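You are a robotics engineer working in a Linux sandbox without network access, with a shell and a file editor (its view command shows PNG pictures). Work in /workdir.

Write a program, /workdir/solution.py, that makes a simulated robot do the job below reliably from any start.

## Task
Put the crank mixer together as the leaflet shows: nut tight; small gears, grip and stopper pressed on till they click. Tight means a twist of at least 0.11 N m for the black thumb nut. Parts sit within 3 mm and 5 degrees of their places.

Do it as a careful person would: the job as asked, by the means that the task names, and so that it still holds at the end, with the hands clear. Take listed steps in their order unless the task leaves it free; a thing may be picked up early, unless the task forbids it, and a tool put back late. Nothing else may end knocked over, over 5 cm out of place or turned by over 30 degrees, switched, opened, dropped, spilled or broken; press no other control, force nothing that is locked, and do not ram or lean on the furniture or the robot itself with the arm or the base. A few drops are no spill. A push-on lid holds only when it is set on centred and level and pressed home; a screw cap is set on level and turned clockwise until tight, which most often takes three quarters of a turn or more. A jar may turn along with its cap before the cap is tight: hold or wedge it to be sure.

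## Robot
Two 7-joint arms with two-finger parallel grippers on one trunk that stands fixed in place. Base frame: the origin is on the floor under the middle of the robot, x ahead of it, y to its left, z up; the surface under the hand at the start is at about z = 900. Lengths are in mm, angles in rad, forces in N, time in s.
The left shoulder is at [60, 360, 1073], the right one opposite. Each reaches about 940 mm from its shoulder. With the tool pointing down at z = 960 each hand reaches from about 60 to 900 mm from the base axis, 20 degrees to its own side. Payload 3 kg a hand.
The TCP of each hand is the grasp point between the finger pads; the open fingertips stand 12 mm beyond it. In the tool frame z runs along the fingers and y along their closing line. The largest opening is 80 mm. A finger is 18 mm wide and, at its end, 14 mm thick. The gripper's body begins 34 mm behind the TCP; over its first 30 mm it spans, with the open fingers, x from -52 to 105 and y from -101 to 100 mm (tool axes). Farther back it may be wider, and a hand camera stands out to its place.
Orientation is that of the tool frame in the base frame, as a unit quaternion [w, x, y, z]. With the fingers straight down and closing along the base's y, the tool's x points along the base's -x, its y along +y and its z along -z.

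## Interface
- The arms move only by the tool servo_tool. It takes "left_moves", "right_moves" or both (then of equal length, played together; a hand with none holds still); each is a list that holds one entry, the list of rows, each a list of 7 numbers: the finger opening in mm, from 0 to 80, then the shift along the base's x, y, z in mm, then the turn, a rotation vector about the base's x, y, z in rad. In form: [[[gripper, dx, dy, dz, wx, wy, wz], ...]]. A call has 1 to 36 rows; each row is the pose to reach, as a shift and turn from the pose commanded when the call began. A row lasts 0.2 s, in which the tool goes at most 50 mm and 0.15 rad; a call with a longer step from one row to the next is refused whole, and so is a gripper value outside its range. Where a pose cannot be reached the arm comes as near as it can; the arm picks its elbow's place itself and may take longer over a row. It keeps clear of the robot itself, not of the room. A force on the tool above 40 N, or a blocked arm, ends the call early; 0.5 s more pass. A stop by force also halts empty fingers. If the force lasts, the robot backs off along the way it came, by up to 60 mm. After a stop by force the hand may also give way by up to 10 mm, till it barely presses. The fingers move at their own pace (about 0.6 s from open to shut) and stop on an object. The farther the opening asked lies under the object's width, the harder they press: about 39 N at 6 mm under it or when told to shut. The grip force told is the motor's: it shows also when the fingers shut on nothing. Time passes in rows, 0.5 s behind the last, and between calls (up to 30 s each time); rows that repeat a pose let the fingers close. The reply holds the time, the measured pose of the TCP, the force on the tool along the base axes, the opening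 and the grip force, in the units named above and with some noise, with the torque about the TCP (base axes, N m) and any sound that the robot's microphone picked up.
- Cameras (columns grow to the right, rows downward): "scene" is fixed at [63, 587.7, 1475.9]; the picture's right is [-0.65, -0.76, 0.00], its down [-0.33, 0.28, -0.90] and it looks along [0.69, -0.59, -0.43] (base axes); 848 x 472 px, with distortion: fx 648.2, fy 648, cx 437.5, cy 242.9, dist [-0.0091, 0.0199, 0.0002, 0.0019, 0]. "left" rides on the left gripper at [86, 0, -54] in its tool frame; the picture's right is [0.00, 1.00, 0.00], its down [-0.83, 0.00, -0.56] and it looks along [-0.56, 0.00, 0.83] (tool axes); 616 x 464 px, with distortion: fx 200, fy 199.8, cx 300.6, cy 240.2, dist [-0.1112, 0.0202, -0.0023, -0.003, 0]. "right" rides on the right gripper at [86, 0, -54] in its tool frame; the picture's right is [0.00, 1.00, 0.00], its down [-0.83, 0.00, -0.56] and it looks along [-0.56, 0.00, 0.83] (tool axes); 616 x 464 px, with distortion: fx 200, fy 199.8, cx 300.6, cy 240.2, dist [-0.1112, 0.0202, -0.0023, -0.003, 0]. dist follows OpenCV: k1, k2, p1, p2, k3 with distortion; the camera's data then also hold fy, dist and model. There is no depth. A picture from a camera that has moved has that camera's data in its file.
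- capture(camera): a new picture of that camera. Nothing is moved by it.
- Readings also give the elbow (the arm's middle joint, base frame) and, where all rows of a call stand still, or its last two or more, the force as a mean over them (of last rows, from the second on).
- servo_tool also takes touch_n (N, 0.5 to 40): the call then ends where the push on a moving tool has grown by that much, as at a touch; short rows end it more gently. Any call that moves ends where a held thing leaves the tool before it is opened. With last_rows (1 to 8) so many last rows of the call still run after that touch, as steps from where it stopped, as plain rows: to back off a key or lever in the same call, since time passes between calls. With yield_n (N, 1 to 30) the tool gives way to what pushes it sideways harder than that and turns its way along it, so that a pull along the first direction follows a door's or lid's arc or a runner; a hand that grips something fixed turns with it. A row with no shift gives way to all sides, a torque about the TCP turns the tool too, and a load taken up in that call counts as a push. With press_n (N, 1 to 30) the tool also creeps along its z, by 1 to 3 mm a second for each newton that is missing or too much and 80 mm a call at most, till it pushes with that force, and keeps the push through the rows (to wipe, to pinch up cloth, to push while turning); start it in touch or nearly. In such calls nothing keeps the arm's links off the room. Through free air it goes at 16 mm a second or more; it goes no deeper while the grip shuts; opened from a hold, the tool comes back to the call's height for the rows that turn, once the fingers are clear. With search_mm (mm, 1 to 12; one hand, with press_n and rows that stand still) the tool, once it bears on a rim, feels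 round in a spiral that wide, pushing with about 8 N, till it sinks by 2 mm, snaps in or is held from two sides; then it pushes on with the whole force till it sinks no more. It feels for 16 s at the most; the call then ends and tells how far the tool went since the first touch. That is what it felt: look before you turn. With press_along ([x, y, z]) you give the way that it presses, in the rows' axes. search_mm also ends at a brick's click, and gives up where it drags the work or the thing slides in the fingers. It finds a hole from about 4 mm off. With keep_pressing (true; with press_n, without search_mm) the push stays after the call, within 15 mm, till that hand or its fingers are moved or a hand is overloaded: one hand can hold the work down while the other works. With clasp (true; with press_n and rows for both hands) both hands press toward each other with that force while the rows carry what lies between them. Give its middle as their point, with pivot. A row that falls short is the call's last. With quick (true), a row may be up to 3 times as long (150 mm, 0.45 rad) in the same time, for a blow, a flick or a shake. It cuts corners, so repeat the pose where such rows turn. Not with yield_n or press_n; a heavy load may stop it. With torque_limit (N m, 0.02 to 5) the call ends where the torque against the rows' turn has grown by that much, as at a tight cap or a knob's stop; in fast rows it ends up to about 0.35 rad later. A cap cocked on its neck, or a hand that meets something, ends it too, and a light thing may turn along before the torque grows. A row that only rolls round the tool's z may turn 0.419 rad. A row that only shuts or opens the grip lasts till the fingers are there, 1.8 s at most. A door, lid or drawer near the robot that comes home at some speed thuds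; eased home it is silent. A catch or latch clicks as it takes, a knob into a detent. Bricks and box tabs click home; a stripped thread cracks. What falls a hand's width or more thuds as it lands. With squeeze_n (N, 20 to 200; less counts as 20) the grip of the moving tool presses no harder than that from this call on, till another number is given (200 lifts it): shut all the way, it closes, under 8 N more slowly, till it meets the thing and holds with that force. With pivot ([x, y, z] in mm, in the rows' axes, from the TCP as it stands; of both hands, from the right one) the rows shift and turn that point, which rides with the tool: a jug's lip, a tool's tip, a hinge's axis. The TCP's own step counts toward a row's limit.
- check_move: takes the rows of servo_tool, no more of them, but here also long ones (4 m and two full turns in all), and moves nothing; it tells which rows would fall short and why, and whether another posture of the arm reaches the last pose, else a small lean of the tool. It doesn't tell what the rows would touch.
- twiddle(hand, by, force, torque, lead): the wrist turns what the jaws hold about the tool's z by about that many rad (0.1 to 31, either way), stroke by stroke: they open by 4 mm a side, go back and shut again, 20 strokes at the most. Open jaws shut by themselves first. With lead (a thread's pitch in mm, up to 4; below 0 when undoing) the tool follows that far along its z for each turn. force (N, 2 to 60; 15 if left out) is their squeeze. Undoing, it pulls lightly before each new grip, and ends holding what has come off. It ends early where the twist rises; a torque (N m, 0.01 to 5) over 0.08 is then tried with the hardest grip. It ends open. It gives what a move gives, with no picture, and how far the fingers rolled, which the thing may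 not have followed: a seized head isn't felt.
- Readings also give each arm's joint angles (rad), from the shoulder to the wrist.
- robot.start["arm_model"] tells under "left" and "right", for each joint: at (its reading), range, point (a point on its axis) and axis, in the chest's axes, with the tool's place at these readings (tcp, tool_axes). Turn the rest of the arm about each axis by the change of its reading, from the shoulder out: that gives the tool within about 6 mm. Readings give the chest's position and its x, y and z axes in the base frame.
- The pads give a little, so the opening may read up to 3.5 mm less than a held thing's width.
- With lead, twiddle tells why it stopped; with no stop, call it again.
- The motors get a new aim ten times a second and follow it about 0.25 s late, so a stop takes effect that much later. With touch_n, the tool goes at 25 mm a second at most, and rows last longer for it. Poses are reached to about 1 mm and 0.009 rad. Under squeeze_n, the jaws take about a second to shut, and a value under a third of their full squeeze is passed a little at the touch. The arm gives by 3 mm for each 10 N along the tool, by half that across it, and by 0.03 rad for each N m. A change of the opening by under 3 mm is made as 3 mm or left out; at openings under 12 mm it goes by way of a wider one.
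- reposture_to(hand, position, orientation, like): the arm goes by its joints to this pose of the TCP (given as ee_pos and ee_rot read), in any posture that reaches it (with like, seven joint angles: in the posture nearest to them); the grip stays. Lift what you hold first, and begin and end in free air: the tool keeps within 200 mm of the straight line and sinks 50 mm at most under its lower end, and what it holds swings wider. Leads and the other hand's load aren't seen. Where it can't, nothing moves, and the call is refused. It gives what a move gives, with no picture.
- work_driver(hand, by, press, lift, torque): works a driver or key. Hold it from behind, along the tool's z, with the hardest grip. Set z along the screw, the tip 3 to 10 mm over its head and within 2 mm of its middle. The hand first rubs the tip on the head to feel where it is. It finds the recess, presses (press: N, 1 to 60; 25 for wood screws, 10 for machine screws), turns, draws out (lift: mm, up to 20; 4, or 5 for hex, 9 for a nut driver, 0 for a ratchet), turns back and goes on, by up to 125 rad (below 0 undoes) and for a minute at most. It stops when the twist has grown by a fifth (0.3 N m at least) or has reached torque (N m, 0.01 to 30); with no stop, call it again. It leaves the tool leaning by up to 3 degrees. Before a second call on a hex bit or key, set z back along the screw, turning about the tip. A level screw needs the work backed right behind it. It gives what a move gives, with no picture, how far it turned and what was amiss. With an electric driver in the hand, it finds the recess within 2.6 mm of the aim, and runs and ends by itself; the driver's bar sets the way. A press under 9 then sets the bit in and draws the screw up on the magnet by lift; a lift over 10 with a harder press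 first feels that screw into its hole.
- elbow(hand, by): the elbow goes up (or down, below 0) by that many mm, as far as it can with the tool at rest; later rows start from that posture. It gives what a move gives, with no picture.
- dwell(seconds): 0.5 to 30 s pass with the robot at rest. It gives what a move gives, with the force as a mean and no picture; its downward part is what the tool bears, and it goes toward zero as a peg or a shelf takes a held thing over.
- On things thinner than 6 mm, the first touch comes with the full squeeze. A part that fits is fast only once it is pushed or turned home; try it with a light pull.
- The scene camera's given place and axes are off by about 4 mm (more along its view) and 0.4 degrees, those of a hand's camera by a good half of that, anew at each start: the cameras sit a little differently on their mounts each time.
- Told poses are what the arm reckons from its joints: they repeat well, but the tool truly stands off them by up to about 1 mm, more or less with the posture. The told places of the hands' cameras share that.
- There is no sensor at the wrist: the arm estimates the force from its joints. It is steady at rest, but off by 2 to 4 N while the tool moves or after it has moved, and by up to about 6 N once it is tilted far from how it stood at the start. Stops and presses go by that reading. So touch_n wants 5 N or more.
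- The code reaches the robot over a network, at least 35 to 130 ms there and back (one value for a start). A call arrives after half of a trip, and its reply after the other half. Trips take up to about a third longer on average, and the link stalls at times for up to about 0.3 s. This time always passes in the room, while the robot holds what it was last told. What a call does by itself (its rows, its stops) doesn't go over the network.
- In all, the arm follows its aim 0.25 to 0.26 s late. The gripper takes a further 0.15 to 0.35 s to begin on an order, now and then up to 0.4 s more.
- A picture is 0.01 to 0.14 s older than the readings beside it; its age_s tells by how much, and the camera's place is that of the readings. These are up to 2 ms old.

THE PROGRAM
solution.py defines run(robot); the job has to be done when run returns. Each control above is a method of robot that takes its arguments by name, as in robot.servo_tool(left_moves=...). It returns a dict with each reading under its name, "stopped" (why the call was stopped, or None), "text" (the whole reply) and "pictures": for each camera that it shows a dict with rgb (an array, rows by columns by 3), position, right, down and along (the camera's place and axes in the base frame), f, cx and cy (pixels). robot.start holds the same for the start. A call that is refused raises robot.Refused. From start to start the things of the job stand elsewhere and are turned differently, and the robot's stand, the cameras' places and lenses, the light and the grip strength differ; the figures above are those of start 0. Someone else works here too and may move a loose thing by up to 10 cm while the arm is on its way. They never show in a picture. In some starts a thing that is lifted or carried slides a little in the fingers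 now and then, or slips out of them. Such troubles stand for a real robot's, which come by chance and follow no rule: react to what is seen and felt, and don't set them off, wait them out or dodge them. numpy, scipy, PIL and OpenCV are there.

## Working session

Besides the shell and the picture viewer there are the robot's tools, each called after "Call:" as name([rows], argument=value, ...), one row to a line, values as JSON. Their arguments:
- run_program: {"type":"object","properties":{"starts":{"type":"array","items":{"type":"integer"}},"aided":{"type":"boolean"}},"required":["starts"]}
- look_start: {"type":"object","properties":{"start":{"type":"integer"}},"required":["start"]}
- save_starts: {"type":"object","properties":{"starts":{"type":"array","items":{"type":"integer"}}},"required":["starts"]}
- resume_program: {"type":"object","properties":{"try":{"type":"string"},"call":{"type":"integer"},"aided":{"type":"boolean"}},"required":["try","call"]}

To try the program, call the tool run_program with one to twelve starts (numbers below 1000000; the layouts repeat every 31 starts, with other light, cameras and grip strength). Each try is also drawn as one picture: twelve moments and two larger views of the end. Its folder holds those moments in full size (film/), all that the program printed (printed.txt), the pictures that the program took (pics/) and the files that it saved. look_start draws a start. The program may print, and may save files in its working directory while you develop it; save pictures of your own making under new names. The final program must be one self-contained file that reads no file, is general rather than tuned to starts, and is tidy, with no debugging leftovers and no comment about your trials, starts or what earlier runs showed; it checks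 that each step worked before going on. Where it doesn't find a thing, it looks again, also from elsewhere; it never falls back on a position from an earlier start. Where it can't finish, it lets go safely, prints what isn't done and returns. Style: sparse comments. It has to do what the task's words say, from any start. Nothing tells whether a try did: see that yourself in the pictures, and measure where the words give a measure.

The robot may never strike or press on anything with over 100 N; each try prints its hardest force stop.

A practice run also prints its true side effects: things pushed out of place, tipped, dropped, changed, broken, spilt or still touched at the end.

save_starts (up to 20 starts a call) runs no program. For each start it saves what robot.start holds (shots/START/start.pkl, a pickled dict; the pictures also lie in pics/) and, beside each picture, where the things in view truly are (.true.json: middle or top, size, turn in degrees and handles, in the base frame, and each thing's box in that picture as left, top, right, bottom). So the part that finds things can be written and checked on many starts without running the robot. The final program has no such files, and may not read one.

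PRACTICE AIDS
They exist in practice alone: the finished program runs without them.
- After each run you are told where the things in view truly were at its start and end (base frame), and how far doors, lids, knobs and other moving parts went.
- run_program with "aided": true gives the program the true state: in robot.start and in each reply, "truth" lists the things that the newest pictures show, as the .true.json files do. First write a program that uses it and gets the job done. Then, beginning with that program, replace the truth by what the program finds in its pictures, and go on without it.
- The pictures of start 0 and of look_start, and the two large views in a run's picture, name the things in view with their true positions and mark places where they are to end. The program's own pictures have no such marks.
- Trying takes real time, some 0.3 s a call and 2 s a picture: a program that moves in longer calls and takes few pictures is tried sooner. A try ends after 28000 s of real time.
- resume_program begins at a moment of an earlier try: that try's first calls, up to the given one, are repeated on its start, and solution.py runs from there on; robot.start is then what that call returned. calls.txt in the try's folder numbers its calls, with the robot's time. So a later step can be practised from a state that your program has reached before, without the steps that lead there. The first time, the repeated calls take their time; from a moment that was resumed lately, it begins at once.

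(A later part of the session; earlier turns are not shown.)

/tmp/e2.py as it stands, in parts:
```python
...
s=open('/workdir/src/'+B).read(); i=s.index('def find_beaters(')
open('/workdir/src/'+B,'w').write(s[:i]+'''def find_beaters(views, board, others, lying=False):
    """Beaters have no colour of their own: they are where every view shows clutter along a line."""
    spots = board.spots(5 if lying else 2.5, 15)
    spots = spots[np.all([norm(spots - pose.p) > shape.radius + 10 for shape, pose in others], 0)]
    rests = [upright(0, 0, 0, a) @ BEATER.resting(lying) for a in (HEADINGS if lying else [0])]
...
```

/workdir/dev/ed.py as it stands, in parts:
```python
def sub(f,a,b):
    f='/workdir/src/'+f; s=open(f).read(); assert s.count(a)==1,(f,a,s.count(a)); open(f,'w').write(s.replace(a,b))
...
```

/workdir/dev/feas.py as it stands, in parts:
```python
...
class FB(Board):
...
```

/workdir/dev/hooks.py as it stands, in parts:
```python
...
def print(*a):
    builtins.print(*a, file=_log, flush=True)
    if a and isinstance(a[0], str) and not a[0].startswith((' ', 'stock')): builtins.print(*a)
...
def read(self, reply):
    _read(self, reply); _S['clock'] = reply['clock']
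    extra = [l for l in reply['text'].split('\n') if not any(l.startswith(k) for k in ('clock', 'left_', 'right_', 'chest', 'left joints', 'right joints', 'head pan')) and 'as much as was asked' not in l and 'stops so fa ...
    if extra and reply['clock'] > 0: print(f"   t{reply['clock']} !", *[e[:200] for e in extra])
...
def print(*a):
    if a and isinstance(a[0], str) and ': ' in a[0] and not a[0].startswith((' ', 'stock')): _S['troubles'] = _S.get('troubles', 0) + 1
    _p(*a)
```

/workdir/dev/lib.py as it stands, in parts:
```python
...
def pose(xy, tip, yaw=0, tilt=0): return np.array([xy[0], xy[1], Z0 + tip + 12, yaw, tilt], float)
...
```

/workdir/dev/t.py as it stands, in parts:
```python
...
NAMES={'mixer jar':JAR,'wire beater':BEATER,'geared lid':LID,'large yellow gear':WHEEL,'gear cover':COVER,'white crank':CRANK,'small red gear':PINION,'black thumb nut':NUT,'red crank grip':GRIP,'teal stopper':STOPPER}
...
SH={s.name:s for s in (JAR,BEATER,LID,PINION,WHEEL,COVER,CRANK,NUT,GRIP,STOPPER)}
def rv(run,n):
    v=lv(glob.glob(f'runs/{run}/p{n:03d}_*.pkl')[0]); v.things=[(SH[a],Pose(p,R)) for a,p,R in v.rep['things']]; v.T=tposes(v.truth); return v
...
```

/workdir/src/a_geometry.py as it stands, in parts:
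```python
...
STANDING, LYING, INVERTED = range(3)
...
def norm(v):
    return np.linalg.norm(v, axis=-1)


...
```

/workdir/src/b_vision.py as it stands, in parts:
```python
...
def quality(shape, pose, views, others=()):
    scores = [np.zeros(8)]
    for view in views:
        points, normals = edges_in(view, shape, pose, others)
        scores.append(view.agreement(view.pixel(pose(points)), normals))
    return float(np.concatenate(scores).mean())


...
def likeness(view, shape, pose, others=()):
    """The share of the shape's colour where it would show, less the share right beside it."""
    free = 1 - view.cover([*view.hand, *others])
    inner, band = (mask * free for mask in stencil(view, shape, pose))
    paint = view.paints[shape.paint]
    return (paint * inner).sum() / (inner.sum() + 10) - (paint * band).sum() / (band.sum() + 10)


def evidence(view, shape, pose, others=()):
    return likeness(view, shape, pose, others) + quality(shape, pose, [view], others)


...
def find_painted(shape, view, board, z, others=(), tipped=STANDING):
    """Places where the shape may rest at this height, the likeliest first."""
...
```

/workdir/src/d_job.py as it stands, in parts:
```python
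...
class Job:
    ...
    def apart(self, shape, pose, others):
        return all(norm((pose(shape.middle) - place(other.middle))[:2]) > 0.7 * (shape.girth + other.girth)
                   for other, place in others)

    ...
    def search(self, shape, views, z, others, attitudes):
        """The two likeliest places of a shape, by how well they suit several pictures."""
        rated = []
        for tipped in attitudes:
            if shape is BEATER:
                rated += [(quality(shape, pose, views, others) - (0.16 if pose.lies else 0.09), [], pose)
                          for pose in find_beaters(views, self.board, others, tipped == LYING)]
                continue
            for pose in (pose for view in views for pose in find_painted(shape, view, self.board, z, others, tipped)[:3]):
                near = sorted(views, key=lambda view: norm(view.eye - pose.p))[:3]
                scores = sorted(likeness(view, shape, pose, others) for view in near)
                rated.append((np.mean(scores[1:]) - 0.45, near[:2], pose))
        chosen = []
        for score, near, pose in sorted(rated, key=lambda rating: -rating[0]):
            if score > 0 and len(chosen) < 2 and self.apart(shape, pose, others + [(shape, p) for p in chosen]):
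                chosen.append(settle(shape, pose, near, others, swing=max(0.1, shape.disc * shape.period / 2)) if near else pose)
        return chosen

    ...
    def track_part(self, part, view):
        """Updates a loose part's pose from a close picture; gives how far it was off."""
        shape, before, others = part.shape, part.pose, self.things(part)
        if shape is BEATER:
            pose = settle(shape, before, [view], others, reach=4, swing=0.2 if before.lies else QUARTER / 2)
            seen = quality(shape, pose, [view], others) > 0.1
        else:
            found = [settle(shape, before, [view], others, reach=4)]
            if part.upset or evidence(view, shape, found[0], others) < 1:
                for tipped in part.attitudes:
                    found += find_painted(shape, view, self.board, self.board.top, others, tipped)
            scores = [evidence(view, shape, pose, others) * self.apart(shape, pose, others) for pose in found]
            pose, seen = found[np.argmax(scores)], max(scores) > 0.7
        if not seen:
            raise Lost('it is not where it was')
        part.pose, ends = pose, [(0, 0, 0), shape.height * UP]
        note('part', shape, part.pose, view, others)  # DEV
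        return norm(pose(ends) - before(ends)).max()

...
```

```bash
cd /workdir && sed -n 420,840p src/d_job.py
```

```text
        if self.load:
            self.load.held, self.load = None, None
        arm.go(raised(arm.stance, rise))

    def pick(self, arm, part, stance):
        self.use(arm)
        arm.opening = part.opening
        lift = max(part.shape.height + 30 - part.grip, 25)
        self.travel(arm, raised(stance, lift), descend=False)
        for below in (0, 12):
            before, view = part.pose, arm.look()
            if not below:
                self.check_jar(view, 3)
            if self.track_part(part, view) > 8:
                raise Trouble('it has been moved')
            stance[:2] = (part.pose @ before.inv())(stance[:3])[:2]
            stance[3] += wrap(part.pose.yaw - before.yaw, np.pi) * (part.across or before.lies)
            arm.go(raised(stance, lift - below))
        self.close_on(arm, stance, part.gripped)

        # The fingers centre the part, and square it if it has flat sides.
        held = arm.tool.inv() @ part.pose
        level = tool_at(np.r_[0, 0, 0, stance[3:]])
        yaw = stance[3] + QUARTER + np.pi * round((part.pose.yaw - stance[3] - QUARTER) / np.pi)
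        part.held = Pose(held.p * (1, 0, 1), level.R.T @ (turn(UP * yaw) if part.shape is COVER else part.pose.R))
        self.load, part.taken, arm.holding, arm.clicked = part, stance, True, False
        self.keep_hold(part, arm.look())

    def put_down(self, arm, part, stance):
        goal = tool_at(stance) @ part.reference[0]
        self.travel(arm, raised(stance, 30))
        self.track_hold(part, arm.look())
        if not goal.tipped:
            stance = carrying(part.held, np.r_[goal.p[:2], self.board.top], stance[3])
        arm.go(raised(stance, 27))
        if not self.lower(arm, stance) and part.shape is BEATER:
            raise Trouble('it does not come to rest')
        pose = arm.tool @ part.held
        part.pose = upright(*pose(part.shape.middle)[:2], self.board.top, pose.yaw) @ part.shape.resting(goal.tipped)
        self.let_go(arm, arm.width + 12, pose(part.shape.corners)[:, 2].max() + 32 - stance[2])
        if goal.tipped:
            self.track_part(part, arm.look())

    def lower(self, arm, stance, onto=True):
        """Lowers the load till it rests, feeling for the hole if it is held up; says whether it arrived."""
        stance = stance.copy()
        for force in (7, 11, 12):
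            if force == 12:
                arm.press(8, search_mm=3)
                stance[:2] = arm.tool.p[:2]
            arm.go(raised(stance, -8 * onto), touch_n=force)
            trace('lower', arm, arm.tool.p[2] - stance[2])  # DEV
            if arm.tool.p[2] - stance[2] < 2.2:
                return True
        return False

    def bring_over(self, arm, part):
        """Carries the part to just above its seat, and gives the stance in which it is let go."""
        def aim():
            options = self.fittings(arm, part, part.held, self.obstacles(), arm.stance[3], -1)
            if not options:
                raise Trouble('there is no way to its seat with this hold')
            return options[0][1]

        clear = self.clear_height(part)
        for _ in range(3):
            self.travel(arm, raised(aim(), clear - part.release), descend=False)
            if self.check_aim(arm, part) < 8:
                break
        else:
            raise Lost('the mixer does not stay in place')
        if arm.stance[2] - aim()[2] > part.entry - part.release + 12:
            arm.go(raised(aim(), clear - part.release), raised(aim(), part.entry - part.release))
            self.check_aim(arm, part)
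        stance = aim()
        arm.go(raised(stance, part.entry - part.release))
        return stance

    def check_aim(self, arm, part):
        view = arm.look()
        if self.track_hold(part, view) and part.shape is NUT:
            raise Trouble('it has slid in the fingers')
        if part is self.lid:
            self.check_jar(view, 1.4)
            return 0
        moved = self.track_mixer(view)
        if part is self.grip:
            self.track_crank(view)
        return moved

    def fit(self, part):
        if not self.lid.fitted:
            self.place_jar()
        remedies = [self.shift, self.lay_ready, self.shift] * bool(part.pose.tipped) + [self.shift, self.place_jar]
        while not (plan := self.plan(part, part.pose)):
            if not remedies:
                raise Trouble('no hand can bring it to its seat')
            remedies.pop(0)(part)
        arm, stance = plan
        trace(f'plan {part.shape.name} {stance.round(2)}', arm)  # DEV
        self.pick(arm, part, stance)
        for _ in range(2):
            stance = self.bring_over(arm, part)
            note_aim(part, self.seat(part), arm)  # DEV
            if self.lower(arm, stance, onto=part.shape is not PINION):
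                break
            arm.go(raised(arm.stance, 12))
        else:
            raise Lost('it does not go onto its seat')
        part.fitted = True
        if part is self.nut:
            self.base = upright(*(arm.tool @ part.held).p[:2], self.board.top, self.base.yaw)
            self.unscrewed = 2 * np.pi * THREAD / LEAD + 0.15
            self.screw(arm)
        else:
            self.let_go(arm, min(79, part.width + 10), part.shape.height + 22 - part.grip + TIP)

    def shift(self, part):
        """Moves a part to a spot from where it can be fitted. A tipped one is also turned up by a quarter turn."""
        if part.across:
            return self.drag_part(part)
        pose, cloud = part.pose, self.obstacles()
        for arm in sorted(self.arms, key=lambda arm: norm(arm.shoulder - pose.p)):
            for _, stance in self.grasps(arm, part, pose, [LEAN_OVER] if pose.tipped else TILTS, cloud)[:2]:
                as_lying = upright(*stance[:4]) @ Pose((-16, 0, 0), turn((0, QUARTER, 0)))
                goal = self.free_stance(arm, part, tool_at(stance).inv() @ (as_lying if pose.tipped == INVERTED else pose))
                if goal is not None:
                    self.pick(arm, part, stance)
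                    return self.put_down(arm, part, goal)

    def lay_ready(self, part):
        """Lays a toppled part where and how a hand can lean over its top."""
        shape, start, cloud = part.shape, part.pose, self.obstacles(part)
        if not start.lies:
            return
        holds = [(arm, stance) for arm in self.arms for _, stance in self.grasps(arm, part, start, TILTS, cloud)[:4]]
        spots = self.board.spots(25, shape.span + 15)
        for spot in spots[np.argsort(norm(spots - start.p) + spots[:, 0])]:
            for heading in QUARTER * np.array([0, 0.5, -0.5, 1, -1]):
                goal, *askew = (upright(*spot, heading + a) @ shape.resting(LYING) for a in (0, 0.12, -0.12))
                if off_path(cloud, goal.p, goal(shape.height * UP)).min() < shape.radius + 8:
                    continue
                for arm, stance in holds:
                    laid = np.r_[(goal @ start.inv())(stance[:3]), stance[3] + heading - start.yaw, stance[4]]
                    options = self.rated(arm, [laid], part.opening, cloud, 2.5, 30, 0)
                    if options and all(self.grasps(arm, part, pose, [LEAN_OVER], cloud) for pose in askew):
                        self.pick(arm, part, stance)
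                        return self.put_down(arm, part, options[0][1])

    def drag_part(self, part):
        """Slides a flat part along under the fingertips."""
        start, cloud = part.pose, self.obstacles(part)
        room = min(part.shape.radius + 2, norm((cloud - start.p)[:, :2]).min() - 1)
        goal = next((pose for pose in self.open_spots(part)
                     if off_path(cloud, start.p, pose.p).min() > room and self.plan(part, pose)), None)
        if not goal:
            return
        tops = [(x, y, 17) for x, y in ((0, 30), (0, -30), (-17, 0))] if part is self.cover else [(0, -22, 8)]
        stances = [fingertips(start(top), heading, tilt) for top in tops for heading in HEADINGS for tilt in (*TILTS, 0.45)]
        arm, stance = self.best_stance(stances, 0, cloud, 3, goal.p - start.p)
        self.use(arm)
        arm.opening = 0
        self.travel(arm, raised(stance, 60))
        if self.track_part(part, arm.look()) > 8:
            raise Trouble('it has been moved')
        stance[:3] += part.pose.p - start.p
        arm.go(raised(stance, 22))
        arm.go(raised(stance, -4), touch_n=6)
        arm.press(6, way=goal.p - part.pose.p)
        trace('dragged', arm, arm.tool.p[2] - stance[2])  # DEV
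        arm.go(raised(arm.stance, 60))
        part.pose = goal
        self.track_part(part, arm.look())

    def place_jar(self, blocked=None):
        """Slides the mixer to where both hands work over it and have room beside it, if it doesn't stand so."""
        for _ in range(3):
            here = self.base.p
            spots = np.vstack([here, self.board.spots(4, JAR.radius + 10)])
            cost = norm(spots - here)
            for arm in self.arms:
                cost += 40 * np.maximum(0, norm((spots - arm.shoulder)[:, :2]) - SPAN)
                cost += 3 * np.maximum(0, norm((spots - arm.shoulder)[:, :2]) + 14 * (arm.side > 0) - SPAN)
            for part in self.parts:
                if not part.fitted and part.pose.lies:
                    cost += 12 * np.maximum(0, 185 - norm(spots - part.pose(part.flank[0])))
                elif not part.fitted and part.shape is not BEATER:
                    cost += (15 if part is blocked else 4) * np.maximum(0, 128 - norm(spots - part.pose.p))
            cloud = self.obstacles(JAR, *[part for part in self.parts if part.fitted])
            free = (i for i in np.argsort(cost) if not i or off_path(cloud, here, spots[i]).min() > JAR.radius + 2)
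            best = next(free)
            if cost[0] - cost[best] < 100:
                return
            self.drag_jar(spots[best])

    def drag_jar(self, goal):
        """By its rim or, once the lid is on, by the top of the lid's post."""
        if self.lid.fitted:
            top = self.nut if self.nut.fitted else self.lid
            width, stances = top.width, [fingertips(self.base((0, 0, 130)), h, tilt) for h in HEADINGS for tilt in TILTS[:3]]
        else:
            width, stances = 3.2, [fingertips(self.base.p + turn(UP * a) @ (58.5, 0, 70), a + side)
                                   for a in HEADINGS for side in (QUARTER, -QUARTER)]
        cloud = self.obstacles(JAR, *[part for part in self.parts if part.fitted and part.shape not in (BEATER, GRIP)])
        arm, stance = self.best_stance(stances, 34, cloud, 4, goal - self.base.p)
        self.use(arm)
        arm.opening = 34
        self.travel(arm, raised(stance, 45), descend=False)
        before = self.base.p
        if self.track_mixer(arm.look()) > 8:
            return
        stance[:3] += self.base.p - before
        arm.go(raised(stance, 28))
        self.close_on(arm, stance, width)
        arm.go(stance + np.r_[goal - self.base.p, 0, 0], touch_n=15)
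        self.base = self.base.moved((arm.tool.p - stance[:3]) * (1, 1, 0))
        self.let_go(arm, 34, 45)
        self.track_mixer(arm.look())

    def surround_nut(self, arm):
        """Opens the fingers, winds the wrist back and sets them round the nut."""
        arm.ease()
        arm.jaws(34)
        heading = arm.bearing(self.base.p) + arm.roll_range[1]
        height = self.nut.seat.p[2] + self.nut.grip + 1.5 + self.unscrewed * LEAD / (2 * np.pi)
        if norm(arm.tool.p - self.base((0, 0, height))) > 10:
            self.travel(arm, np.r_[self.base((0, 0, height + 20)), heading, 0])
        arm.roll(heading - arm.stance[3])
        arm.go(np.r_[self.base((0, 0, height)), heading, 0])

    def screw(self, arm):
        """One stroke of the wrist down the nut's thread."""
        stroke = min(self.unscrewed, arm.stance[3] - arm.bearing(self.base.p) - arm.roll_range[0])
        arm.roll(-stroke, press_n=4)
        self.unscrewed -= stroke
        trace(f'stroke {self.unscrewed:.1f}', arm, arm.tool.p[2] - self.board.top)  # DEV

    def tighten(self):
        """Screws the nut down, then turns on till the wrist feels the twist. Bearing down keeps the jar from turning."""
        arm = self.active
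        for _ in range(24):
            self.surround_nut(arm)
            if self.unscrewed > 0:
                arm.shut_on(self.nut.width)
                self.screw(arm)
                continue
            start = arm.stance
            idle = arm.mean_twist()
            arm.go(start)
            arm.shut_on(self.nut.width)
            twist = arm.mean_twist(press_n=7) - idle
            trace(f'twist {twist:.3f} idle {idle:.3f}', arm, arm.tool.p[2] - self.board.top)  # DEV
            if twist >= TIGHT:
                return self.let_go(arm, 34)
            self.unscrewed = 1.5 * (twist < TIGHT / 2)
        raise Trouble('it does not come tight')

    def press_home(self, part):
        """Presses on the part's top with the shut fingers till it clicks."""
        arm = self.active
        top = self.seat(part)((0, 0, part.shape.height + TIP))
        stances = [np.r_[top, heading, 0] for heading in arm.stance[3] + HEADINGS]
        cloud = self.obstacles()
        options = self.rated(arm, stances, 0, cloud[norm((cloud - top)[:, :2]) > 12], 0.5, 10, arm.stance[3])
        if not options:
            raise Trouble('there is no room to press it')
        stance = options[0][1]
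        arm.jaws(0)
        self.travel(arm, raised(stance, 12)) if abs(stance[3] - arm.stance[3]) > 0.1 else arm.go(raised(stance, 12))
        arm.go(raised(stance, -4), touch_n=6)
        trace('top', arm, arm.tool.p[2] - stance[2])  # DEV
        if -2 < arm.tool.p[2] - stance[2] < 8:
            for force in (20, 30):
                if not arm.clicked:
                    arm.press(force)
                    trace(f'press {force}', arm, arm.tool.p[2] - stance[2])  # DEV
            if not arm.clicked:
                arm.go(raised(arm.stance, -8), touch_n=6)
        arm.go(raised(stance, 25))
        if not arm.clicked:
            raise Trouble('it did not click')

    def seen_fitted(self, part, view):
        self.track_mixer(view)
        if part is self.crank:
            self.track_crank(view)
        shape, others = part.shape, self.things(part)
        pose = settle(shape, self.seat(part), [view], others, reach=2, swing=QUARTER / 2 if shape is BEATER else 0.1)
        fit = quality(shape, pose, [view], others)
        note(f'fitted {fit + (shape is not BEATER and likeness(view, shape, pose)):.2f}', shape, pose, view, others)  # DEV
        return fit > 0.14 if shape is BEATER else fit + likeness(view, shape, pose) > 0.45

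    def finish(self, part):
        if part is self.nut:
            self.tighten()
        if not (self.seen_fitted(part, self.active.look()) or self.seen_fitted(part, self.look_from(QUARTER / 2))):
            part.fitted = False
            raise Lost('it is not on its seat')
        if part.clicks:
            self.press_home(part)
        part.done = True

    def assemble(self, part):
        if not part.fitted:
            self.fit(part)
        self.finish(part)

    def look_from(self, heading):
        """A picture of the mixer from aslant above, which also shows the near edge of the jar's foot."""
        arm = self.active
        arm.opening = 79
        self.travel(arm, np.r_[self.base.p + turn(UP * heading) @ (-40, 0, 190), heading, 0])
        return arm.look()

    def inspect(self):
        """Measures from two sides how the lid and the crank are turned; gives the way from the lid's axis to the jar's."""
        offset, yaws = np.zeros(3), []
        for heading in sorted((-QUARTER / 2, QUARTER / 2), key=lambda heading: abs(heading - self.active.stance[3])):
            view = self.look_from(heading)
            self.track_mixer(view)
            yaws.append((self.base.yaw, self.track_crank(view)))
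            way, others = turn(UP * heading)[:, 0], self.things(JAR)
            jar = settle(FOOT, self.base, [view], others, reach=3.5)
            note('foot', JAR, jar, view, others)  # DEV
            if quality(FOOT, jar, [view], others) > 0.3:
                offset += way * ((jar.p - self.base.p) @ way)
        lid, crank = np.mean(np.unwrap(yaws, axis=0), 0)
        self.rebase(upright(*self.base.p, lid))
        self.crank_turn = wrap(crank - lid)
        if self.lid_turn < -0.7 * LID_PLAY:
            self.lid_turn = -LID_PLAY
        return offset

    def nudge(self, part, stances, by, shift=0.0):
        """Grips a fitted part in one of the stances, turns it about the mixer's axis and shifts it."""
        arm, stance = self.best_stance(stances, part.opening, self.obstacles(), 1.5)
        self.use(arm)
        arm.opening = part.opening
        self.travel(arm, raised(stance, 22))
        self.close_on(arm, stance, part.width)
        arm.go(*[np.r_[self.base.p + turn(UP * by * k) @ (stance[:3] - self.base.p) + shift * k, stance[3] + by * k, stance[4]]
                 for k in (1 / 3, 2 / 3, 1)], touch_n=15)
        self.let_go(arm, part.width + 12, 35)

    def square_up(self):
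        """The lid has play on the jar, and turning the nut drags it and the crank round: both are set straight."""
        for tolerance in (1, 1, 1.2, 1.4, 1.6, 2):
            offset = self.inspect()
            swing = self.grip.fitted * (self.crank_turn + self.lid_turn / 2)
            trace(f'square lid {np.degrees(self.lid_turn):.1f} crank {np.degrees(self.crank_turn):.1f} offset {offset}', self.active)  # DEV
            if max(abs(self.lid_turn) / 0.027, norm(offset) / 1.6) > tolerance:
                stances = [np.r_[self.base((0, y, 116)), self.base.yaw + side, 0]
                           for y in (0, 12, 25) for side in (QUARTER, -QUARTER)]
                self.nudge(self.cover, stances, -self.lid_turn, offset)
            elif abs(swing) / 0.027 > tolerance:
                stances = [np.r_[self.seat(self.grip)((0, 0, self.grip.grip)), heading, 0] for heading in HEADINGS]
                self.nudge(self.grip, stances, -swing)
            else:
                return
        if self.grip.fitted:
            raise Trouble('the lid and the crank do not stay straight')

    def recover(self):
        """Frees the hand after a step that failed, and looks afresh where something is not as it was."""
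        arm, part = self.active, self.load
        if part and arm.holding and not part.fitted:
            stance = None if part.shape is BEATER else self.free_stance(arm, part, part.held)
            self.put_down(arm, part, part.taken if stance is None else stance)
        elif part:
            part.upset = self.unsure = True
            self.let_go(arm, part.opening)
        if self.unsure:
            self.survey()
            self.unsure = False

    def persist(self, name, tries, step, *arguments):
        for _ in range(tries):
            try:
                self.recover()
                return step(*arguments)
            except Trouble as trouble:
                print(f'{name}: {trouble}')
                self.unsure |= isinstance(trouble, Lost)
        raise Trouble(f'gave up on the {name}')

    def carry_out(self):
        self.prepare()
        for part in self.parts:
            self.persist(part.shape.name, 8, self.assemble, part)
            if part in (self.nut, self.parts[-1]):
                self.persist('alignment', 3, self.square_up)

    def withdraw(self):
        """Sets down whatever is still held, and takes the hand away."""
        arm = self.active
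        try:
            if self.load:
                if arm.holding:
                    arm.go(raised(arm.stance, self.board.top - arm.stance[2]), touch_n=7)
                self.let_go(arm, self.load.opening)
            if arm:
                self.park(arm)
        except (Trouble, self.robot.Refused) as trouble:
            print(f'The hand is not clear: {trouble}')


def run(robot):
    job = Job(robot)
    try:
        job.carry_out()
        print('The mixer is assembled.')
    except (Trouble, robot.Refused) as trouble:
        print(f'Stopped: {trouble}. Not fitted:', ', '.join(part.shape.name for part in job.parts if not part.done) or 'none')
    job.withdraw()
```

```bash
cd /workdir && cat /tmp/v3.py; echo ------; cat dev/x_slip.py; echo ------; cat dev/hooks.py; echo -----; cat dev/t.py; echo ----; cat dev/build.py dev/ed.py; ls /tmp/*.py
```

```text
exec(open('/workdir/dev/feas.py').read())
def test(v,s,tag):
    t=[t for t in v.truth if NAMES.get(t['name']) is s][0]
    b=FB((700,0)); b.low=np.array([500,-520]); b.high=np.array([900,520]); top=v.rep['top']
    others=[(x,p) for x,p in v.things if x is not s]
    out=[]
    for ly in range(3):
        f=[p for p in find_painted(s,v,b,top,others,ly) if norm(p(s.middle)[:2]-t['centre'][:2])<25]
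        out.append((likeness(v,s,f[0],others),quality(s,f[0],[v],others)) if f else (0,0))
    out=np.array(out); e=out.sum(1); k=round(t['tilt']/90)
    print(tag,s.name,'true',k,'L',out[:,0],'q',out[:,1],'margin %.2f'%(e[k]-np.delete(e,k).max()))
for run in sys.argv[1:]:
    for n,name in re.findall(r'#(\d+) part (stopper|grip)',open(f'runs/{run}/log.txt').read())[:12]:
        test(rv(run,int(n)),SH[name],f'{run} {n}')
------
_bring = Job.bring_over
_S['most'] = 10
def bring_over(self, arm, part):
    if 'rng' not in _S:
        _S['rng'] = np.random.default_rng(int(abs(self.robot.start['left_ee_pos'][0] * 10 + self.robot.start['right_ee_pos'][1] * 100)))
        _S['todo'] = {int(_S['rng'].integers(2)), 9, 10}
    i, rng = self.parts.index(part), _S['rng']
    if i in _S['todo']:
        _S['todo'].discard(i)
        s = raised(arm.stance, 70)
        g = s + np.r_[rng.normal(0, 8, 2), 0, 0, 0]
        if i > 1:
            g[3] = arm.bearing(g) + rng.uniform(-1.2, 1.2); g[4] += 0.7
        else:
            g[4] += rng.uniform(-0.15, 0.15)
        arm.go(s, g)
        arm.jaws(60); self.robot.dwell(seconds=1)
        raise Trouble('it slipped out of the fingers (dev)')
    return _bring(self, arm, part)
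Job.bring_over = bring_over
_put = Job.put_down
def put_down(self, arm, part, stance):
    trace(f'put down at {stance.round(2)}', arm)
    _put(self, arm, part, stance)
    v = arm.look(); note('put', part.shape, part.pose, v, self.things(part))
Job.put_down = put_down
_pick = Job.pick
def pick(self, arm, part, stance):
    if part.pose.lies: trace(f'pick lying {stance.round(2)}', arm)
    _pick(self, arm, part, stance)
    if part.pose.lies: trace(f'picked, fit {part.reference[2]:.2f}', arm, arm.tool.p[2] - stance[2])
Job.pick = pick
------


# DEV hooks
import pickle, time, traceback
np.set_printoptions(precision=2, suppress=True, linewidth=200)
import builtins
_log = open('log.txt', 'w')
def print(*a):
    builtins.print(*a, file=_log, flush=True)
    if a and isinstance(a[0], str) and not a[0].startswith((' ', 'stock')): builtins.print(*a)
_NAMES = {'mixer jar': JAR, 'wire beater': BEATER, 'geared lid': LID, 'large yellow gear': WHEEL, 'gear cover': COVER, 'white crank': CRANK, 'small red gear': PINION, 'black thumb nut': NUT, 'red crank grip': GRIP, 'teal stopper': STOPPER}
_S = {'n': 0, 'clock': 0, 'job': None, 'truth': []}
def _tposes(T):
    out = []
    for t in T:
        if t['name'] in _NAMES and 'yaw' in t:
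            s = _NAMES[t['name']]; P = upright(t['centre'][0], t['centre'][1], t['foot_top_z'][0], np.radians(t['yaw'] + 90))
            if s is CRANK: P = P @ Pose((0, 24.5, 0))
            P.t = t; out.append((s, P))
    return out
def _true(shape, pose, T):
    shape = next((s for s in _NAMES.values() if s.name == shape.name), shape)
    c = [p for s, p in _tposes(T) if s is shape]
    return min(c, key=lambda p: norm(p.p - pose.p)) if c else None
def _err(shape, pose, T, tool=None):
    t = _true(shape, pose, T)
    if not t: return f'at {pose.p.round(1)} yaw {np.degrees(pose.yaw):.1f}'
    d = pose(shape.middle) - t.t['centre'] if t.t['tilt'] > 45 else pose.p - t.p
    if tool is not None:
        h = tool.R[:, 1]; d = np.array([d[0] * h[1] - d[1] * h[0], d[0] * h[0] + d[1] * h[1], d[2]])
    return f'err {d.round(1)}' + (f' yaw {np.degrees(wrap(pose.yaw - t.yaw, shape.period)):.1f}' if shape.period else '') + (f" tilt {t.t['tilt']}" if t.t['tilt'] > 1 else '') + (f' TIPPED{pose.tipped} {np.degrees(pose.yaw):.0f} ({t.t["yaw"]})' if pose.tipped else '')
def note(tag, shape, pose, view, others):
    print(f"   #{view.n} {tag} {shape.name} L{likeness(view, shape, pose, others) if shape.paint != 'metal' else 0:.2f} q{quality(shape, pose, [view], others):.2f}", _err(shape, pose, view.truth, view.tool))
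def _six(a, b):
    d = a @ b.inv(); return f'{(a.p - b.p).round(1)} pitch {np.degrees(rotvec(d.R)[1]):.1f}'
def note_hold(part, view, fit, a, b, steady, slid, has):
    print(f"   #{view.n} hold q{fit:.2f} steady q{a:.2f}" + (f' loose q{b:.2f} {_six(slid, part.reference[1])}' if b else ''), 'SLID' * bool(has), _err(part.shape, view.tool @ part.held, view.truth, view.tool))
def note_aim(part, seat, arm):
    print('   aim off', ((arm.tool @ part.held).p - seat.p)[:2].round(1), 'stance', arm.stance.round(2))
def trace(tag, arm, v=None):
    print(f" t{_S['clock']:.0f} {arm.name} {tag}" + (f' dz {v:.1f} F{arm.push} w{arm.width}' if v is not None else '') + '')
_read = Arm.read
def read(self, reply):
    _read(self, reply); _S['clock'] = reply['clock']
    extra = [l for l in reply['text'].split('\n') if not any(l.startswith(k) for k in ('clock', 'left_', 'right_', 'chest', 'left joints', 'right joints', 'head pan')) and 'as much as was asked' not in l and 'stops so far' not in l]
    if extra and reply['clock'] > 0: print(f"   t{reply['clock']} !", *[e[:200] for e in extra])
Arm.read = read
def look(self):
    rep = self.robot.capture(camera=self.name)
    v = View(rep['pictures'][self.name], self.mount, self.tool, self.width); v.truth = rep.get('truth') or []; v.n = _S['n']
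    job = _S['job']; rep['hand'] = (self.tool.p, self.tool.R, self.width); rep['mount'] = (self.mount.p, self.mount.R)
    rep['things'] = [(s.name, p.p, p.R) for s, p in job.things()]; rep['top'] = job.board.top
    rep['load'] = job.load and (job.load.shape.name, job.load.held.p, job.load.held.R)
    pickle.dump(rep, open(f"p{_S['n']:03d}_{self.name}.pkl", 'wb')); _S['n'] += 1
    return v
Arm.look = look
_stock = Job.take_stock
def take_stock(self, views):
    t = time.process_time(); m = _stock(self, views); T = [t for v in views for t in v.truth]
    bad = [(s, p) for s, p in self.things() if _true(s, p, T) and (norm(_true(s, p, T).p - p.p) > 2.2 or _true(s, p, T).t['tilt'] > 2 or s.period and abs(wrap(_true(s, p, T).yaw - p.yaw, s.period)) > 0.05)]
    print(f'stock top {self.board.top:.1f} bias {self.arms[1].bias:.1f} missing {m} cpu {time.process_time() - t:.0f}:', '; '.join(f'{s.name} {_err(s, p, T)}' for s, p in bad))
    odd = {(t['name'], tuple(t['centre']), t['tilt']) for t in T if t['name'] in _NAMES and (t.get('tilt', 0) > 4 or t['foot_top_z'][0] < 960)}
    if odd: print(' odd', odd)
    return m
Job.take_stock = take_stock
_init = Job.__init__
def init(self, robot):
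    _S['job'] = self; _init(self, robot)
Job.__init__ = init
_recover = Job.recover
def recover(self):
    if _S.get('troubles', 0) > _S.get('most', 6): raise self.robot.Refused('dev: too many troubles')
    _recover(self)
Job.recover = recover
_p = print
def print(*a):
    if a and isinstance(a[0], str) and ': ' in a[0] and not a[0].startswith((' ', 'stock')): _S['troubles'] = _S.get('troubles', 0) + 1
    _p(*a)
-----
import json,sys,glob,pickle,time,re
for f in sorted(glob.glob('/workdir/src/[a-z]_*.py')): exec(compile(open(f).read(),f,'exec'))
np.set_printoptions(precision=2,suppress=True,linewidth=200)
NOM=Pose([85.75,0,-54.68],turn(np.radians([-26.8,-26.8,87.08])))
def lv(f,mount=None):
    r=pickle.load(open(f,'rb')); pic=list(r['pictures'].values())[0]
    if 'hand' in r: p,R,w=r['hand']; tool=Pose(p,R)
    else:
        tool=told_camera(pic)@NOM.inv(); w=80
    if mount is None: mount=Pose(*r['mount']) if 'mount' in r else NOM
    v=View(pic,mount,tool,w); v.truth=r.get('truth',[]); v.name=f.split('/')[-1][:-4]; v.rep=r; return v
NAMES={'mixer jar':JAR,'wire beater':BEATER,'geared lid':LID,'large yellow gear':WHEEL,'gear cover':COVER,'white crank':CRANK,'small red gear':PINION,'black thumb nut':NUT,'red crank grip':GRIP,'teal stopper':STOPPER}
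def tposes(T):
    out=[]
    for t in T:
        if t['name'] in NAMES:
            s=NAMES[t['name']]; P=upright(t['centre'][0],t['centre'][1],t['foot_top_z'][0],np.radians(t['yaw']+90))
            if s is CRANK: P=P@Pose((0,24,0))
            out.append((s,P))
    return out
def tile(v,items,size=300,others=(),centre=None,rad=None,raw=False,title=''):
    s,P=items[0]; px=v.pixel(P(s.corners)); c=(px.min(0)+px.max(0))/2 if centre is None else np.array(centre); r=rad or np.ptp(px,axis=0).max()*0.62+4; k=size/(2*r)
    M=np.array([[-k,0,size/2+k*c[0]],[0,-k,size/2+k*c[1]]])
    im=cv2.warpAffine(v.rgb,M,(size,size),flags=cv2.INTER_CUBIC); im=np.clip(im,0,255).astype(np.uint8)[...,::-1].copy()
    if not raw:
      for i,(s,P) in enumerate(items):
        if s in (FINGER,PALM): pts=s.outline(P.inv()(v.eye))[0]
        else: pts,_=edges_in(v,s,P,others)
        for q in v.pixel(P(pts))@M[:,:2].T+M[:,2]: cv2.circle(im,(int(q[0]*8),int(q[1]*8)),8,[(255,0,0),(255,0,255),(0,255,0)][i%3],-1,cv2.LINE_AA,3)
    cv2.putText(im,title or v.name,(3,12),0,0.42,(0,255,255),1); return im
def sheet(ims,cols,out='pics/m.png'):
    ims=list(ims)
    while len(ims)%cols: ims.append(np.zeros_like(ims[0]))
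    cv2.imwrite(out,np.vstack([np.hstack(ims[i:i+cols]) for i in range(0,len(ims),cols)]))
def mt(m): return np.r_[m.p,np.degrees(rotvec(m.R))]
def startview(n,h,mount=NOM):
    r=pickle.load(open(f'shots/{n}/start.pkl','rb'))
    v=View(r['pictures'][h],mount,Pose(r[h+'_ee_pos'],Rotation.from_quat(np.roll(r[h+'_ee_rot'],-1)).as_matrix()),80); v.name=f'{n}{h}'; v.truth=json.load(open(f'shots/{n}/pics/000_{h}.true.json'))['things']; return v
def md(m): return mt(NOM.inv()@m)
class Ax:
    def __init__(s,xr,yr,size=640):
        s.im=np.full((size,size,3),255,np.uint8); s.o=np.array([xr[0],yr[1]]); s.k=np.array([size/(xr[1]-xr[0]),-size/(yr[1]-yr[0])])
        for t in np.arange(-4,4,.25):
            x,y=((t-s.o)*s.k).astype(int); cv2.line(s.im,(x,0),(x,size),(220,)*3); cv2.line(s.im,(0,y),(size,y),(220,)*3); cv2.putText(s.im,str(t),(x,size-3),0,.35,(0,0,0)); cv2.putText(s.im,str(t),(0,y),0,.35,(0,0,0))
    def plot(s,x,y,*a,c=(0,0,0),ms=2):
        for q in (np.c_[x,y]-s.o)*s.k: cv2.circle(s.im,tuple(map(int,q)),ms-1,c,-1)
def alltruth(n):
    T={}
    for h in ('left','right','scene'):
        for t in json.load(open(f'shots/{n}/pics/000_{h}.true.json'))['things']: T[t['name'],tuple(t['centre'])]=t
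    return list(T.values())
COL={'wood':(60,130,190),'red':(0,0,255),'yellow':(0,255,255),'teal':(200,200,0),'white':(255,255,255),'black':(120,0,120)}
def painted(v):
    im=np.zeros(v.rgb.shape,np.uint8)
    for k,c in COL.items(): im[v.paints[k]>0]=c
    return im
def bgr(v): return v.rgb.astype(np.uint8)[...,::-1].copy()
SH={s.name:s for s in (JAR,BEATER,LID,PINION,WHEEL,COVER,CRANK,NUT,GRIP,STOPPER)}
def rv(run,n):
    v=lv(glob.glob(f'runs/{run}/p{n:03d}_*.pkl')[0]); v.things=[(SH[a],Pose(p,R)) for a,p,R in v.rep['things']]; v.T=tposes(v.truth); return v
def tr(v,s): return [p for x,p in v.T if x is s]
----
import glob,sys,re
src=''.join(open(f).read() for f in sorted(glob.glob('/workdir/src/[a-z]_*.py')))
if 'final' in sys.argv:
    src=''.join(l for l in src.splitlines(True) if not l.rstrip().endswith('# DEV'))
else:
    src+=open('/workdir/dev/hooks.py').read()
    for f in sys.argv[1:]: src+='\n'+open(f).read()
compile(src,'solution.py','exec')
open('/workdir/solution.py','w').write(src)
print(len(src.splitlines()),'lines')
def sub(f,a,b):
    f='/workdir/src/'+f; s=open(f).read(); assert s.count(a)==1,(f,a,s.count(a)); open(f,'w').write(s.replace(a,b))
def rep(f,start,end,new):
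    f='/workdir/src/'+f; s=open(f).read(); assert s.count(start)==1,(start,s.count(start)); i=s.index(start); j=s.index(end,i+len(start)); open(f,'w').write(s[:i]+new+s[j:])
A,B,C,D='a_geometry.py','b_vision.py','c_motion.py','d_job.py'
/tmp/a.py
/tmp/b.py
/tmp/d_old.py
/tmp/e1.py
/tmp/e2.py
/tmp/e3.py
/tmp/e4.py
/tmp/e5.py
/tmp/e6.py
/tmp/f1.py
/tmp/f2.py
/tmp/feas_old.py
/tmp/only.py
/tmp/s.py
/tmp/t1.py
/tmp/t10.py
/tmp/t2.py
/tmp/t3.py
/tmp/t4.py
/tmp/t5.py
/tmp/t6.py
/tmp/t7.py
/tmp/t8.py
/tmp/t8_old.py
/tmp/t9.py
/tmp/t_old.py
/tmp/v1.py
/tmp/v2.py
/tmp/v3.py
/tmp/y1.py
/tmp/y2.py
```

```bash
cd /workdir && for s in 1 3 5; do echo "== $s"; cat runs/025_start$s/printed.txt | head -60; done; ls runs/025_start1 | head -20
```

```text
== 1
beater: it slipped out of the fingers (dev)
grip: it slipped out of the fingers (dev)
stopper: it slipped out of the fingers (dev)
stopper: it does not go onto its seat
stopper: it does not go onto its seat
stopper: it does not go onto its seat
stopper: it did not click
stopper: it did not click
stopper: it did not click
stopper: it did not click
Stopped: gave up on the stopper. Not fitted: stopper
== 3
beater: it slipped out of the fingers (dev)
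grip: it slipped out of the fingers (dev)
stopper: it slipped out of the fingers (dev)
stopper: it does not go onto its seat
stopper: it did not click
stopper: it did not click
stopper: it did not click
stopper: it did not click
stopper: it did not click
stopper: it did not click
Stopped: gave up on the stopper. Not fitted: stopper
== 5
beater: it slipped out of the fingers (dev)
grip: it slipped out of the fingers (dev)
grip: it has been moved
grip: it has been moved
grip: it has been moved
grip: it has been moved
grip: it has been moved
grip: it has been moved
grip: it has been moved
Stopped: gave up on the grip. Not fitted: grip, stopper
calls.txt
film
film.png
log.txt
p000_right.pkl
p001_right.pkl
p002_left.pkl
p003_left.pkl
p004_left.pkl
p005_left.pkl
p006_left.pkl
p007_left.pkl
p008_left.pkl
p009_left.pkl
p010_left.pkl
p011_left.pkl
p012_left.pkl
p013_left.pkl
p014_left.pkl
p015_right.pkl
```

```bash
cd /workdir && cat dev/feas.py && time python3 /tmp/v3.py 025_start1 025_start3 025_start5 022_start13 022_start14 2>&1 | grep -v grip; grep -n "stopper" runs/025_start1/log.txt | head -40
```

```text
exec(open('/workdir/dev/t.py').read())
def trace(*a): pass
class FB(Board):
    def __init__(s,c): s.top=964.; s.middle=np.array(c,float); s.low=s.middle-(153,388); s.high=s.middle+(153,388)
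class FR: pass
def job_at(jx,jy):
    r=FR(); r.start=pickle.load(open('shots/0/start.pkl','rb'))
    j=Job(r); j.board=FB((jx+25,jy)); j.base=upright(jx,jy,964)
    offs=[(40,125),(125,125),(70,275),(-70,250),(-70,315),(-70,160),(95,-160),(-45,-136),(-45,-270),(95,-270),(25,-335)]
    for p,o in zip(j.parts,offs): p.pose=upright(jx+o[0],jy+o[1],964)
    j.pegs=[p.pose for p in j.parts[:2]]
    for a in j.arms: a.aim=tool_at(np.array([480,330*a.side,1200,-0.3*a.side,0])); a.wrist_roll=0
    j.active=j.arms[0]
    return j
def fake_drag(j):
    def drag(goal): j.base=Pose(goal,j.base.R)
    j.drag_jar=drag
025_start1 87 stopper true 0 L [0.83 0.75 0.88] q [0.58 0.4  0.59] margin -0.06
025_start1 88 stopper true 0 L [0.89 0.84 0.87] q [0.6  0.45 0.54] margin 0.08
025_start1 94 stopper true 2 L [0.76 0.75 0.8 ] q [0.55 0.24 0.56] margin 0.05
025_start3 106 stopper true 0 L [0.86 0.76 0.9 ] q [0.57 0.32 0.58] margin -0.05
025_start3 107 stopper true 0 L [0.92 0.84 0.86] q [0.59 0.46 0.53] margin 0.12
025_start3 113 stopper true 2 L [0.77 0.76 0.8 ] q [0.59 0.24 0.6 ] margin 0.03
022_start13 70 stopper true 0 L [0.85 0.77 0.89] q [0.6  0.42 0.61] margin -0.05
022_start13 71 stopper true 0 L [0.92 0.83 0.87] q [0.59 0.48 0.53] margin 0.11
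022_start14 70 stopper true 0 L [0.86 0.79 0.87] q [0.58 0.24 0.59] margin -0.02
022_start14 71 stopper true 0 L [0.89 0.85 0.86] q [0.58 0.48 0.49] margin 0.12
022_start14 74 stopper true 0 L [0.89 0.84 0.87] q [0.57 0.48 0.52] margin 0.07
022_start14 75 stopper true 0 L [0.9  0.86 0.86] q [0.57 0.49 0.49] margin 0.12
022_start14 78 stopper true 0 L [0.89 0.84 0.86] q [0.57 0.48 0.52] margin 0.08
022_start14 79 stopper true 0 L [0.89 0.86 0.86] q [0.57 0.48 0.5 ] margin 0.11
174: t643 right plan stopper [ 683.84 -295.54  988.21    3.14   -0.15]
176:   #87 part stopper L0.83 q0.57 err [ 0.6 -0.3 -0. ]
177:   #88 part stopper L0.89 q0.60 err [ 0.2 -0.1 -0. ]
178:stopper: it slipped out of the fingers (dev)
179:stock top 964.0 bias -0.3 missing [] cpu 25: beater err [-2.4  0.2  0. ] yaw 0.1; grip err [-1.9  1.2 -1. ]; stopper err [-2.7  1.3  0.5] tilt 180
180: odd {('teal stopper', (670.0, -319.0, 974.0), 180)}
181: t682 right plan stopper [ 667.33 -317.73  988.21    3.14   -0.15]
183:   #94 part stopper L0.77 q0.55 err [-1.4 -1.1  0.5] tilt 180
184:   #95 part stopper L0.82 q0.54 err [-2.6 -0.3  0.5] tilt 180
203:stopper: it does not go onto its seat
207:   #102 put stopper L0.79 q0.54 err [-4.3  0.   0.5] tilt 180
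208:stock top 964.0 bias -0.3 missing [] cpu 24: grip err [-2.4 -0.1 -1. ]; stopper err [-2.4  1.5  0.5] tilt 180
209: odd {('teal stopper', (666.0, -325.0, 974.0), 180)}
210: t819 right plan stopper [ 663.63 -323.49  988.21    3.14   -0.15]
212:   #107 part stopper L0.77 q0.55 err [-1.9  0.   0.5] tilt 180
213:   #108 part stopper L0.84 q0.56 err [-3.4 -0.2  0.5] tilt 180
232:stopper: it does not go onto its seat
239:   #115 put stopper L0.55 q0.34 err [-4.7 -2.6  0.5] tilt 180
240:stock top 964.0 bias -0.3 missing [] cpu 24: beater err [-0.2 -0.1  0. ] yaw 3.2; beater err [-1.6 -0.2  0. ] yaw 5.2; stopper err [-3.1  2.   0.5] tilt 180
241: odd {('teal stopper', (666.0, -329.0, 974.0), 180)}
242: t975 right plan stopper [ 662.91 -327.    988.21    3.14   -0.15]
244:   #120 part stopper L0.77 q0.55 err [-1.2 -1.7  0.5] tilt 180
245:   #121 part stopper L0.84 q0.55 err [-2.7 -1.   0.5] tilt 180
264:stopper: it does not go onto its seat
268:   #128 put stopper L0.78 q0.48 err [0.1 0.2 0.5] tilt 180
269:stock top 964.0 bias -0.3 missing [] cpu 24: beater err [-0.1  0.3  0. ] yaw 3.3; beater err [-1.3 -0.7  0. ] yaw 5.3; stopper err [-3.2  1.2  0.5] tilt 180
270: odd {('teal stopper', (677.0, -326.0, 974.0), 180)}
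271: t1109 right plan stopper [ 673.82 -324.78  988.21    3.14   -0.15]
273:   #133 part stopper L0.77 q0.57 err [-1.5 -0.6  0.5] tilt 180
274:   #134 part stopper L0.82 q0.56 err [-2.3 -0.1  0.5] tilt 180
285:   #138 fitted 1.08 stopper L0.18 q0.41 err [ 0.6 -0.7 -5.5] tilt 124
289:stopper: it did not click
291:   #139 fitted 0.89 stopper L0.54 q0.27 err [ 2.9 -0.7 -5.5] tilt 121
295:stopper: it did not click
297:   #140 fitted 0.90 stopper L0.57 q0.28 err [ 3.1  0.5 -5.5] tilt 119
301:stopper: it did not click
303:   #141 fitted 0.87 stopper L0.53 q0.27 err [ 3.3 -0.2 -5.5] tilt 118
307:stopper: it did not click
308:Stopped: gave up on the stopper. Not fitted: stopper
real	0m19.553s
user	0m17.882s
sys	0m0.720s
```

```bash
cd /workdir && cat > /tmp/v4.py <<'E'
exec(open('/workdir/dev/feas.py').read())
def test(v,s,tag):
    t=[t for t in v.truth if NAMES.get(t['name']) is s][0]
    b=FB((700,0)); b.low=np.array([500,-520]); b.high=np.array([900,520]); top=v.rep['top']
    others=[(x,p) for x,p in v.things if x is not s]
    out=[]
    for ly in range(3):
        f=[p for p in find_painted(s,v,b,top,others,ly) if norm(p(s.middle)[:2]-t['centre'][:2])<25]
        out.append((likeness(v,s,f[0],others),quality(s,f[0],[v],others)) if f else (0,0))
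    out=np.array(out); e=out.sum(1); k=round(t['tilt']/90)
    d=v.eye-t['centre']
    print(tag,s.name,'true',k,'dist %.0f el %.0f'%(norm(d),np.degrees(np.arcsin(d[2]/norm(d)))),'L',out[:,0],'q',out[:,1],'margin %.2f'%(e[k]-np.delete(e,k).max()))
for run in sys.argv[1:]:
    for n,name in re.findall(r'#(\d+) (?:part|put) (stopper)',open(f'runs/{run}/log.txt').read())[:14]:
        test(rv(run,int(n)),SH[name],f'{run} {n}')
E
python3 /tmp/v4.py 025_start1 025_start3 022_start13 022_start17 022_start20 021_start12 021_start16 021_start18
```

```text
025_start1 87 stopper true 0 dist 247 el 72 L [0.83 0.75 0.88] q [0.58 0.4  0.59] margin -0.06
025_start1 88 stopper true 0 dist 135 el 55 L [0.89 0.84 0.87] q [0.6  0.45 0.54] margin 0.08
025_start1 94 stopper true 2 dist 246 el 72 L [0.76 0.75 0.8 ] q [0.55 0.24 0.56] margin 0.05
025_start1 95 stopper true 2 dist 135 el 54 L [0.82 0.8  0.84] q [0.54 0.42 0.59] margin 0.07
025_start1 102 stopper true 2 dist 136 el 52 L [0.83 0.81 0.85] q [0.54 0.43 0.59] margin 0.07
025_start1 107 stopper true 2 dist 247 el 72 L [0.77 0.71 0.81] q [0.55 0.27 0.56] margin 0.06
025_start1 108 stopper true 2 dist 136 el 54 L [0.84 0.8  0.86] q [0.55 0.42 0.58] margin 0.05
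025_start1 115 stopper true 2 dist 142 el 67 L [0.83 0.78 0.88] q [0.59 0.26 0.59] margin 0.05
025_start1 120 stopper true 2 dist 246 el 72 L [0.77 0.75 0.8 ] q [0.55 0.25 0.57] margin 0.04
025_start1 121 stopper true 2 dist 135 el 55 L [0.84 0.81 0.87] q [0.55 0.44 0.58] margin 0.05
025_start1 128 stopper true 2 dist 141 el 69 L [0.85 0.74 0.9 ] q [0.6  0.29 0.59] margin 0.05
025_start1 133 stopper true 2 dist 247 el 73 L [0.77 0.73 0.78] q [0.57 0.26 0.58] margin 0.03
025_start1 134 stopper true 2 dist 135 el 55 L [0.82 0.8  0.83] q [0.56 0.49 0.58] margin 0.04
025_start3 106 stopper true 0 dist 247 el 72 L [0.86 0.76 0.9 ] q [0.57 0.32 0.58] margin -0.05
025_start3 107 stopper true 0 dist 135 el 55 L [0.92 0.84 0.86] q [0.59 0.46 0.53] margin 0.12
025_start3 113 stopper true 2 dist 245 el 72 L [0.77 0.76 0.8 ] q [0.59 0.24 0.6 ] margin 0.03
025_start3 114 stopper true 2 dist 136 el 54 L [0.85 0.83 0.87] q [0.55 0.54 0.6 ] margin 0.07
025_start3 121 stopper true 2 dist 132 el 64 L [0.84 0.76 0.88] q [0.61 0.4  0.57] margin -0.00
025_start3 126 stopper true 2 dist 246 el 72 L [0.77 0.72 0.8 ] q [0.58 0.28 0.59] margin 0.03
025_start3 127 stopper true 2 dist 136 el 54 L [0.85 0.82 0.87] q [0.56 0.53 0.6 ] margin 0.06
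022_start13 70 stopper true 0 dist 246 el 71 L [0.85 0.77 0.89] q [0.6  0.42 0.61] margin -0.05
022_start13 71 stopper true 0 dist 134 el 54 L [0.92 0.83 0.87] q [0.59 0.48 0.53] margin 0.11
022_start17 72 stopper true 0 dist 248 el 72 L [0.84 0.78 0.87] q [0.55 0.23 0.56] margin -0.04
022_start17 73 stopper true 0 dist 136 el 54 L [0.91 0.84 0.88] q [0.54 0.44 0.48] margin 0.09
022_start20 84 stopper true 0 dist 216 el 63 L [0.88 0.81 0.85] q [0.62 0.47 0.59] margin 0.06
022_start20 85 stopper true 0 dist 119 el 35 L [0.9  0.87 0.81] q [0.56 0.52 0.39] margin 0.07
021_start12 80 stopper true 0 dist 249 el 72 L [0.84 0.79 0.88] q [0.58 0.25 0.59] margin -0.05
021_start12 81 stopper true 0 dist 137 el 56 L [0.9  0.84 0.89] q [0.61 0.46 0.55] margin 0.07
021_start16 66 stopper true 0 dist 226 el 63 L [0.89 0.78 0.87] q [0.65 0.49 0.61] margin 0.05
021_start16 67 stopper true 0 dist 128 el 36 L [0.9  0.89 0.84] q [0.59 0.54 0.42] margin 0.06
021_start18 62 stopper true 0 dist 245 el 72 L [0.83 0.77 0.88] q [0.54 0.22 0.55] margin -0.06
021_start18 63 stopper true 0 dist 133 el 56 L [0.89 0.83 0.86] q [0.56 0.38 0.5 ] margin 0.08
```

```bash
cd /workdir && cat > /tmp/e7.py <<'E'
exec(open('/workdir/dev/ed.py').read())
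sub(D,"""            scores = [evidence(view, shape, pose, others) * self.apart(shape, pose, others) for pose in found]
""","""            steep = (view.eye - before.p)[2] > 0.87 * norm(view.eye - before.p)  # from above, both ends look alike
            scores = [evidence(view, shape, pose, others) * self.apart(shape, pose, others) -
                      0.09 * (steep and pose.tipped != before.tipped) for pose in found]
""")
sub(D,"rated.append((np.mean(scores[1:]) - 0.45, near[:2], pose))","rated.append((np.mean(scores[1:]) - (0.53 if tipped == INVERTED else 0.45), near[:2], pose))")
E
python3 /tmp/e7.py && cat /tmp/f1.py | head -40 && python3 dev/build.py dev/x_slip.py
```

```text
exec(open('/workdir/dev/feas.py').read())
rng=np.random.default_rng(int(sys.argv[1]))
import collections
res=collections.defaultdict(list)
for k in range(int(sys.argv[2])):
    jx,jy=[(660,-60),(660,40),(660,40),(660,90),(710,-60),(710,-10),(710,40)][rng.integers(7)]
    j=job_at(jx,jy); fake_drag(j); j.place_jar()
    i=1; part=j.parts[1]; part.pose=j.parts[k%2].pose
    for p in j.parts[:i]: p.fitted=p.done=True
    for _ in range(100):
        a=rng.uniform(-np.pi,np.pi); f=part.pose.p+rng.normal(0,12,3)*(1,1,0)+turn(UP*a)@(part.shape.height/2+5,0,0)
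        P=upright(*f,a)@part.shape.resting(True)
        if off_path(j.obstacles(part),P.p,P(part.shape.height*UP)).min()>part.shape.radius*.5 and j.board.holds(f,10): break
    part.pose=P; log=[]
    def pick(arm,part,stance):
        j.active=arm; part.h=tool_at(stance).inv()@part.pose; log.append(f'{arm.name[0]}{stance[[0,1,3,4]].round(1)}')
    def put(arm,part,stance):
        pose=tool_at(stance)@part.h; part.pose=upright(*pose(part.shape.middle)[:2],964,pose.yaw)@part.shape.resting(pose.lies); log.append(f'->{stance[[0,1,3,4]].round(1)}')
    j.pick,j.put_down,j.track_part=pick,put,lambda *a:0
    for a_ in j.arms: a_.look=lambda:0
    t=time.process_time(); j.place_jar(); log.append(str(j.base.p[:2])); j.lay_ready(part); j.shift(part); ok=not part.pose.lies
    res[i].append(ok); print((jx,jy),i,f[:2].round(),round(np.degrees(a)),ok,f'{time.process_time()-t:.0f}s',*log)
print({i:np.mean(r) for i,r in res.items()})
1693 lines
```

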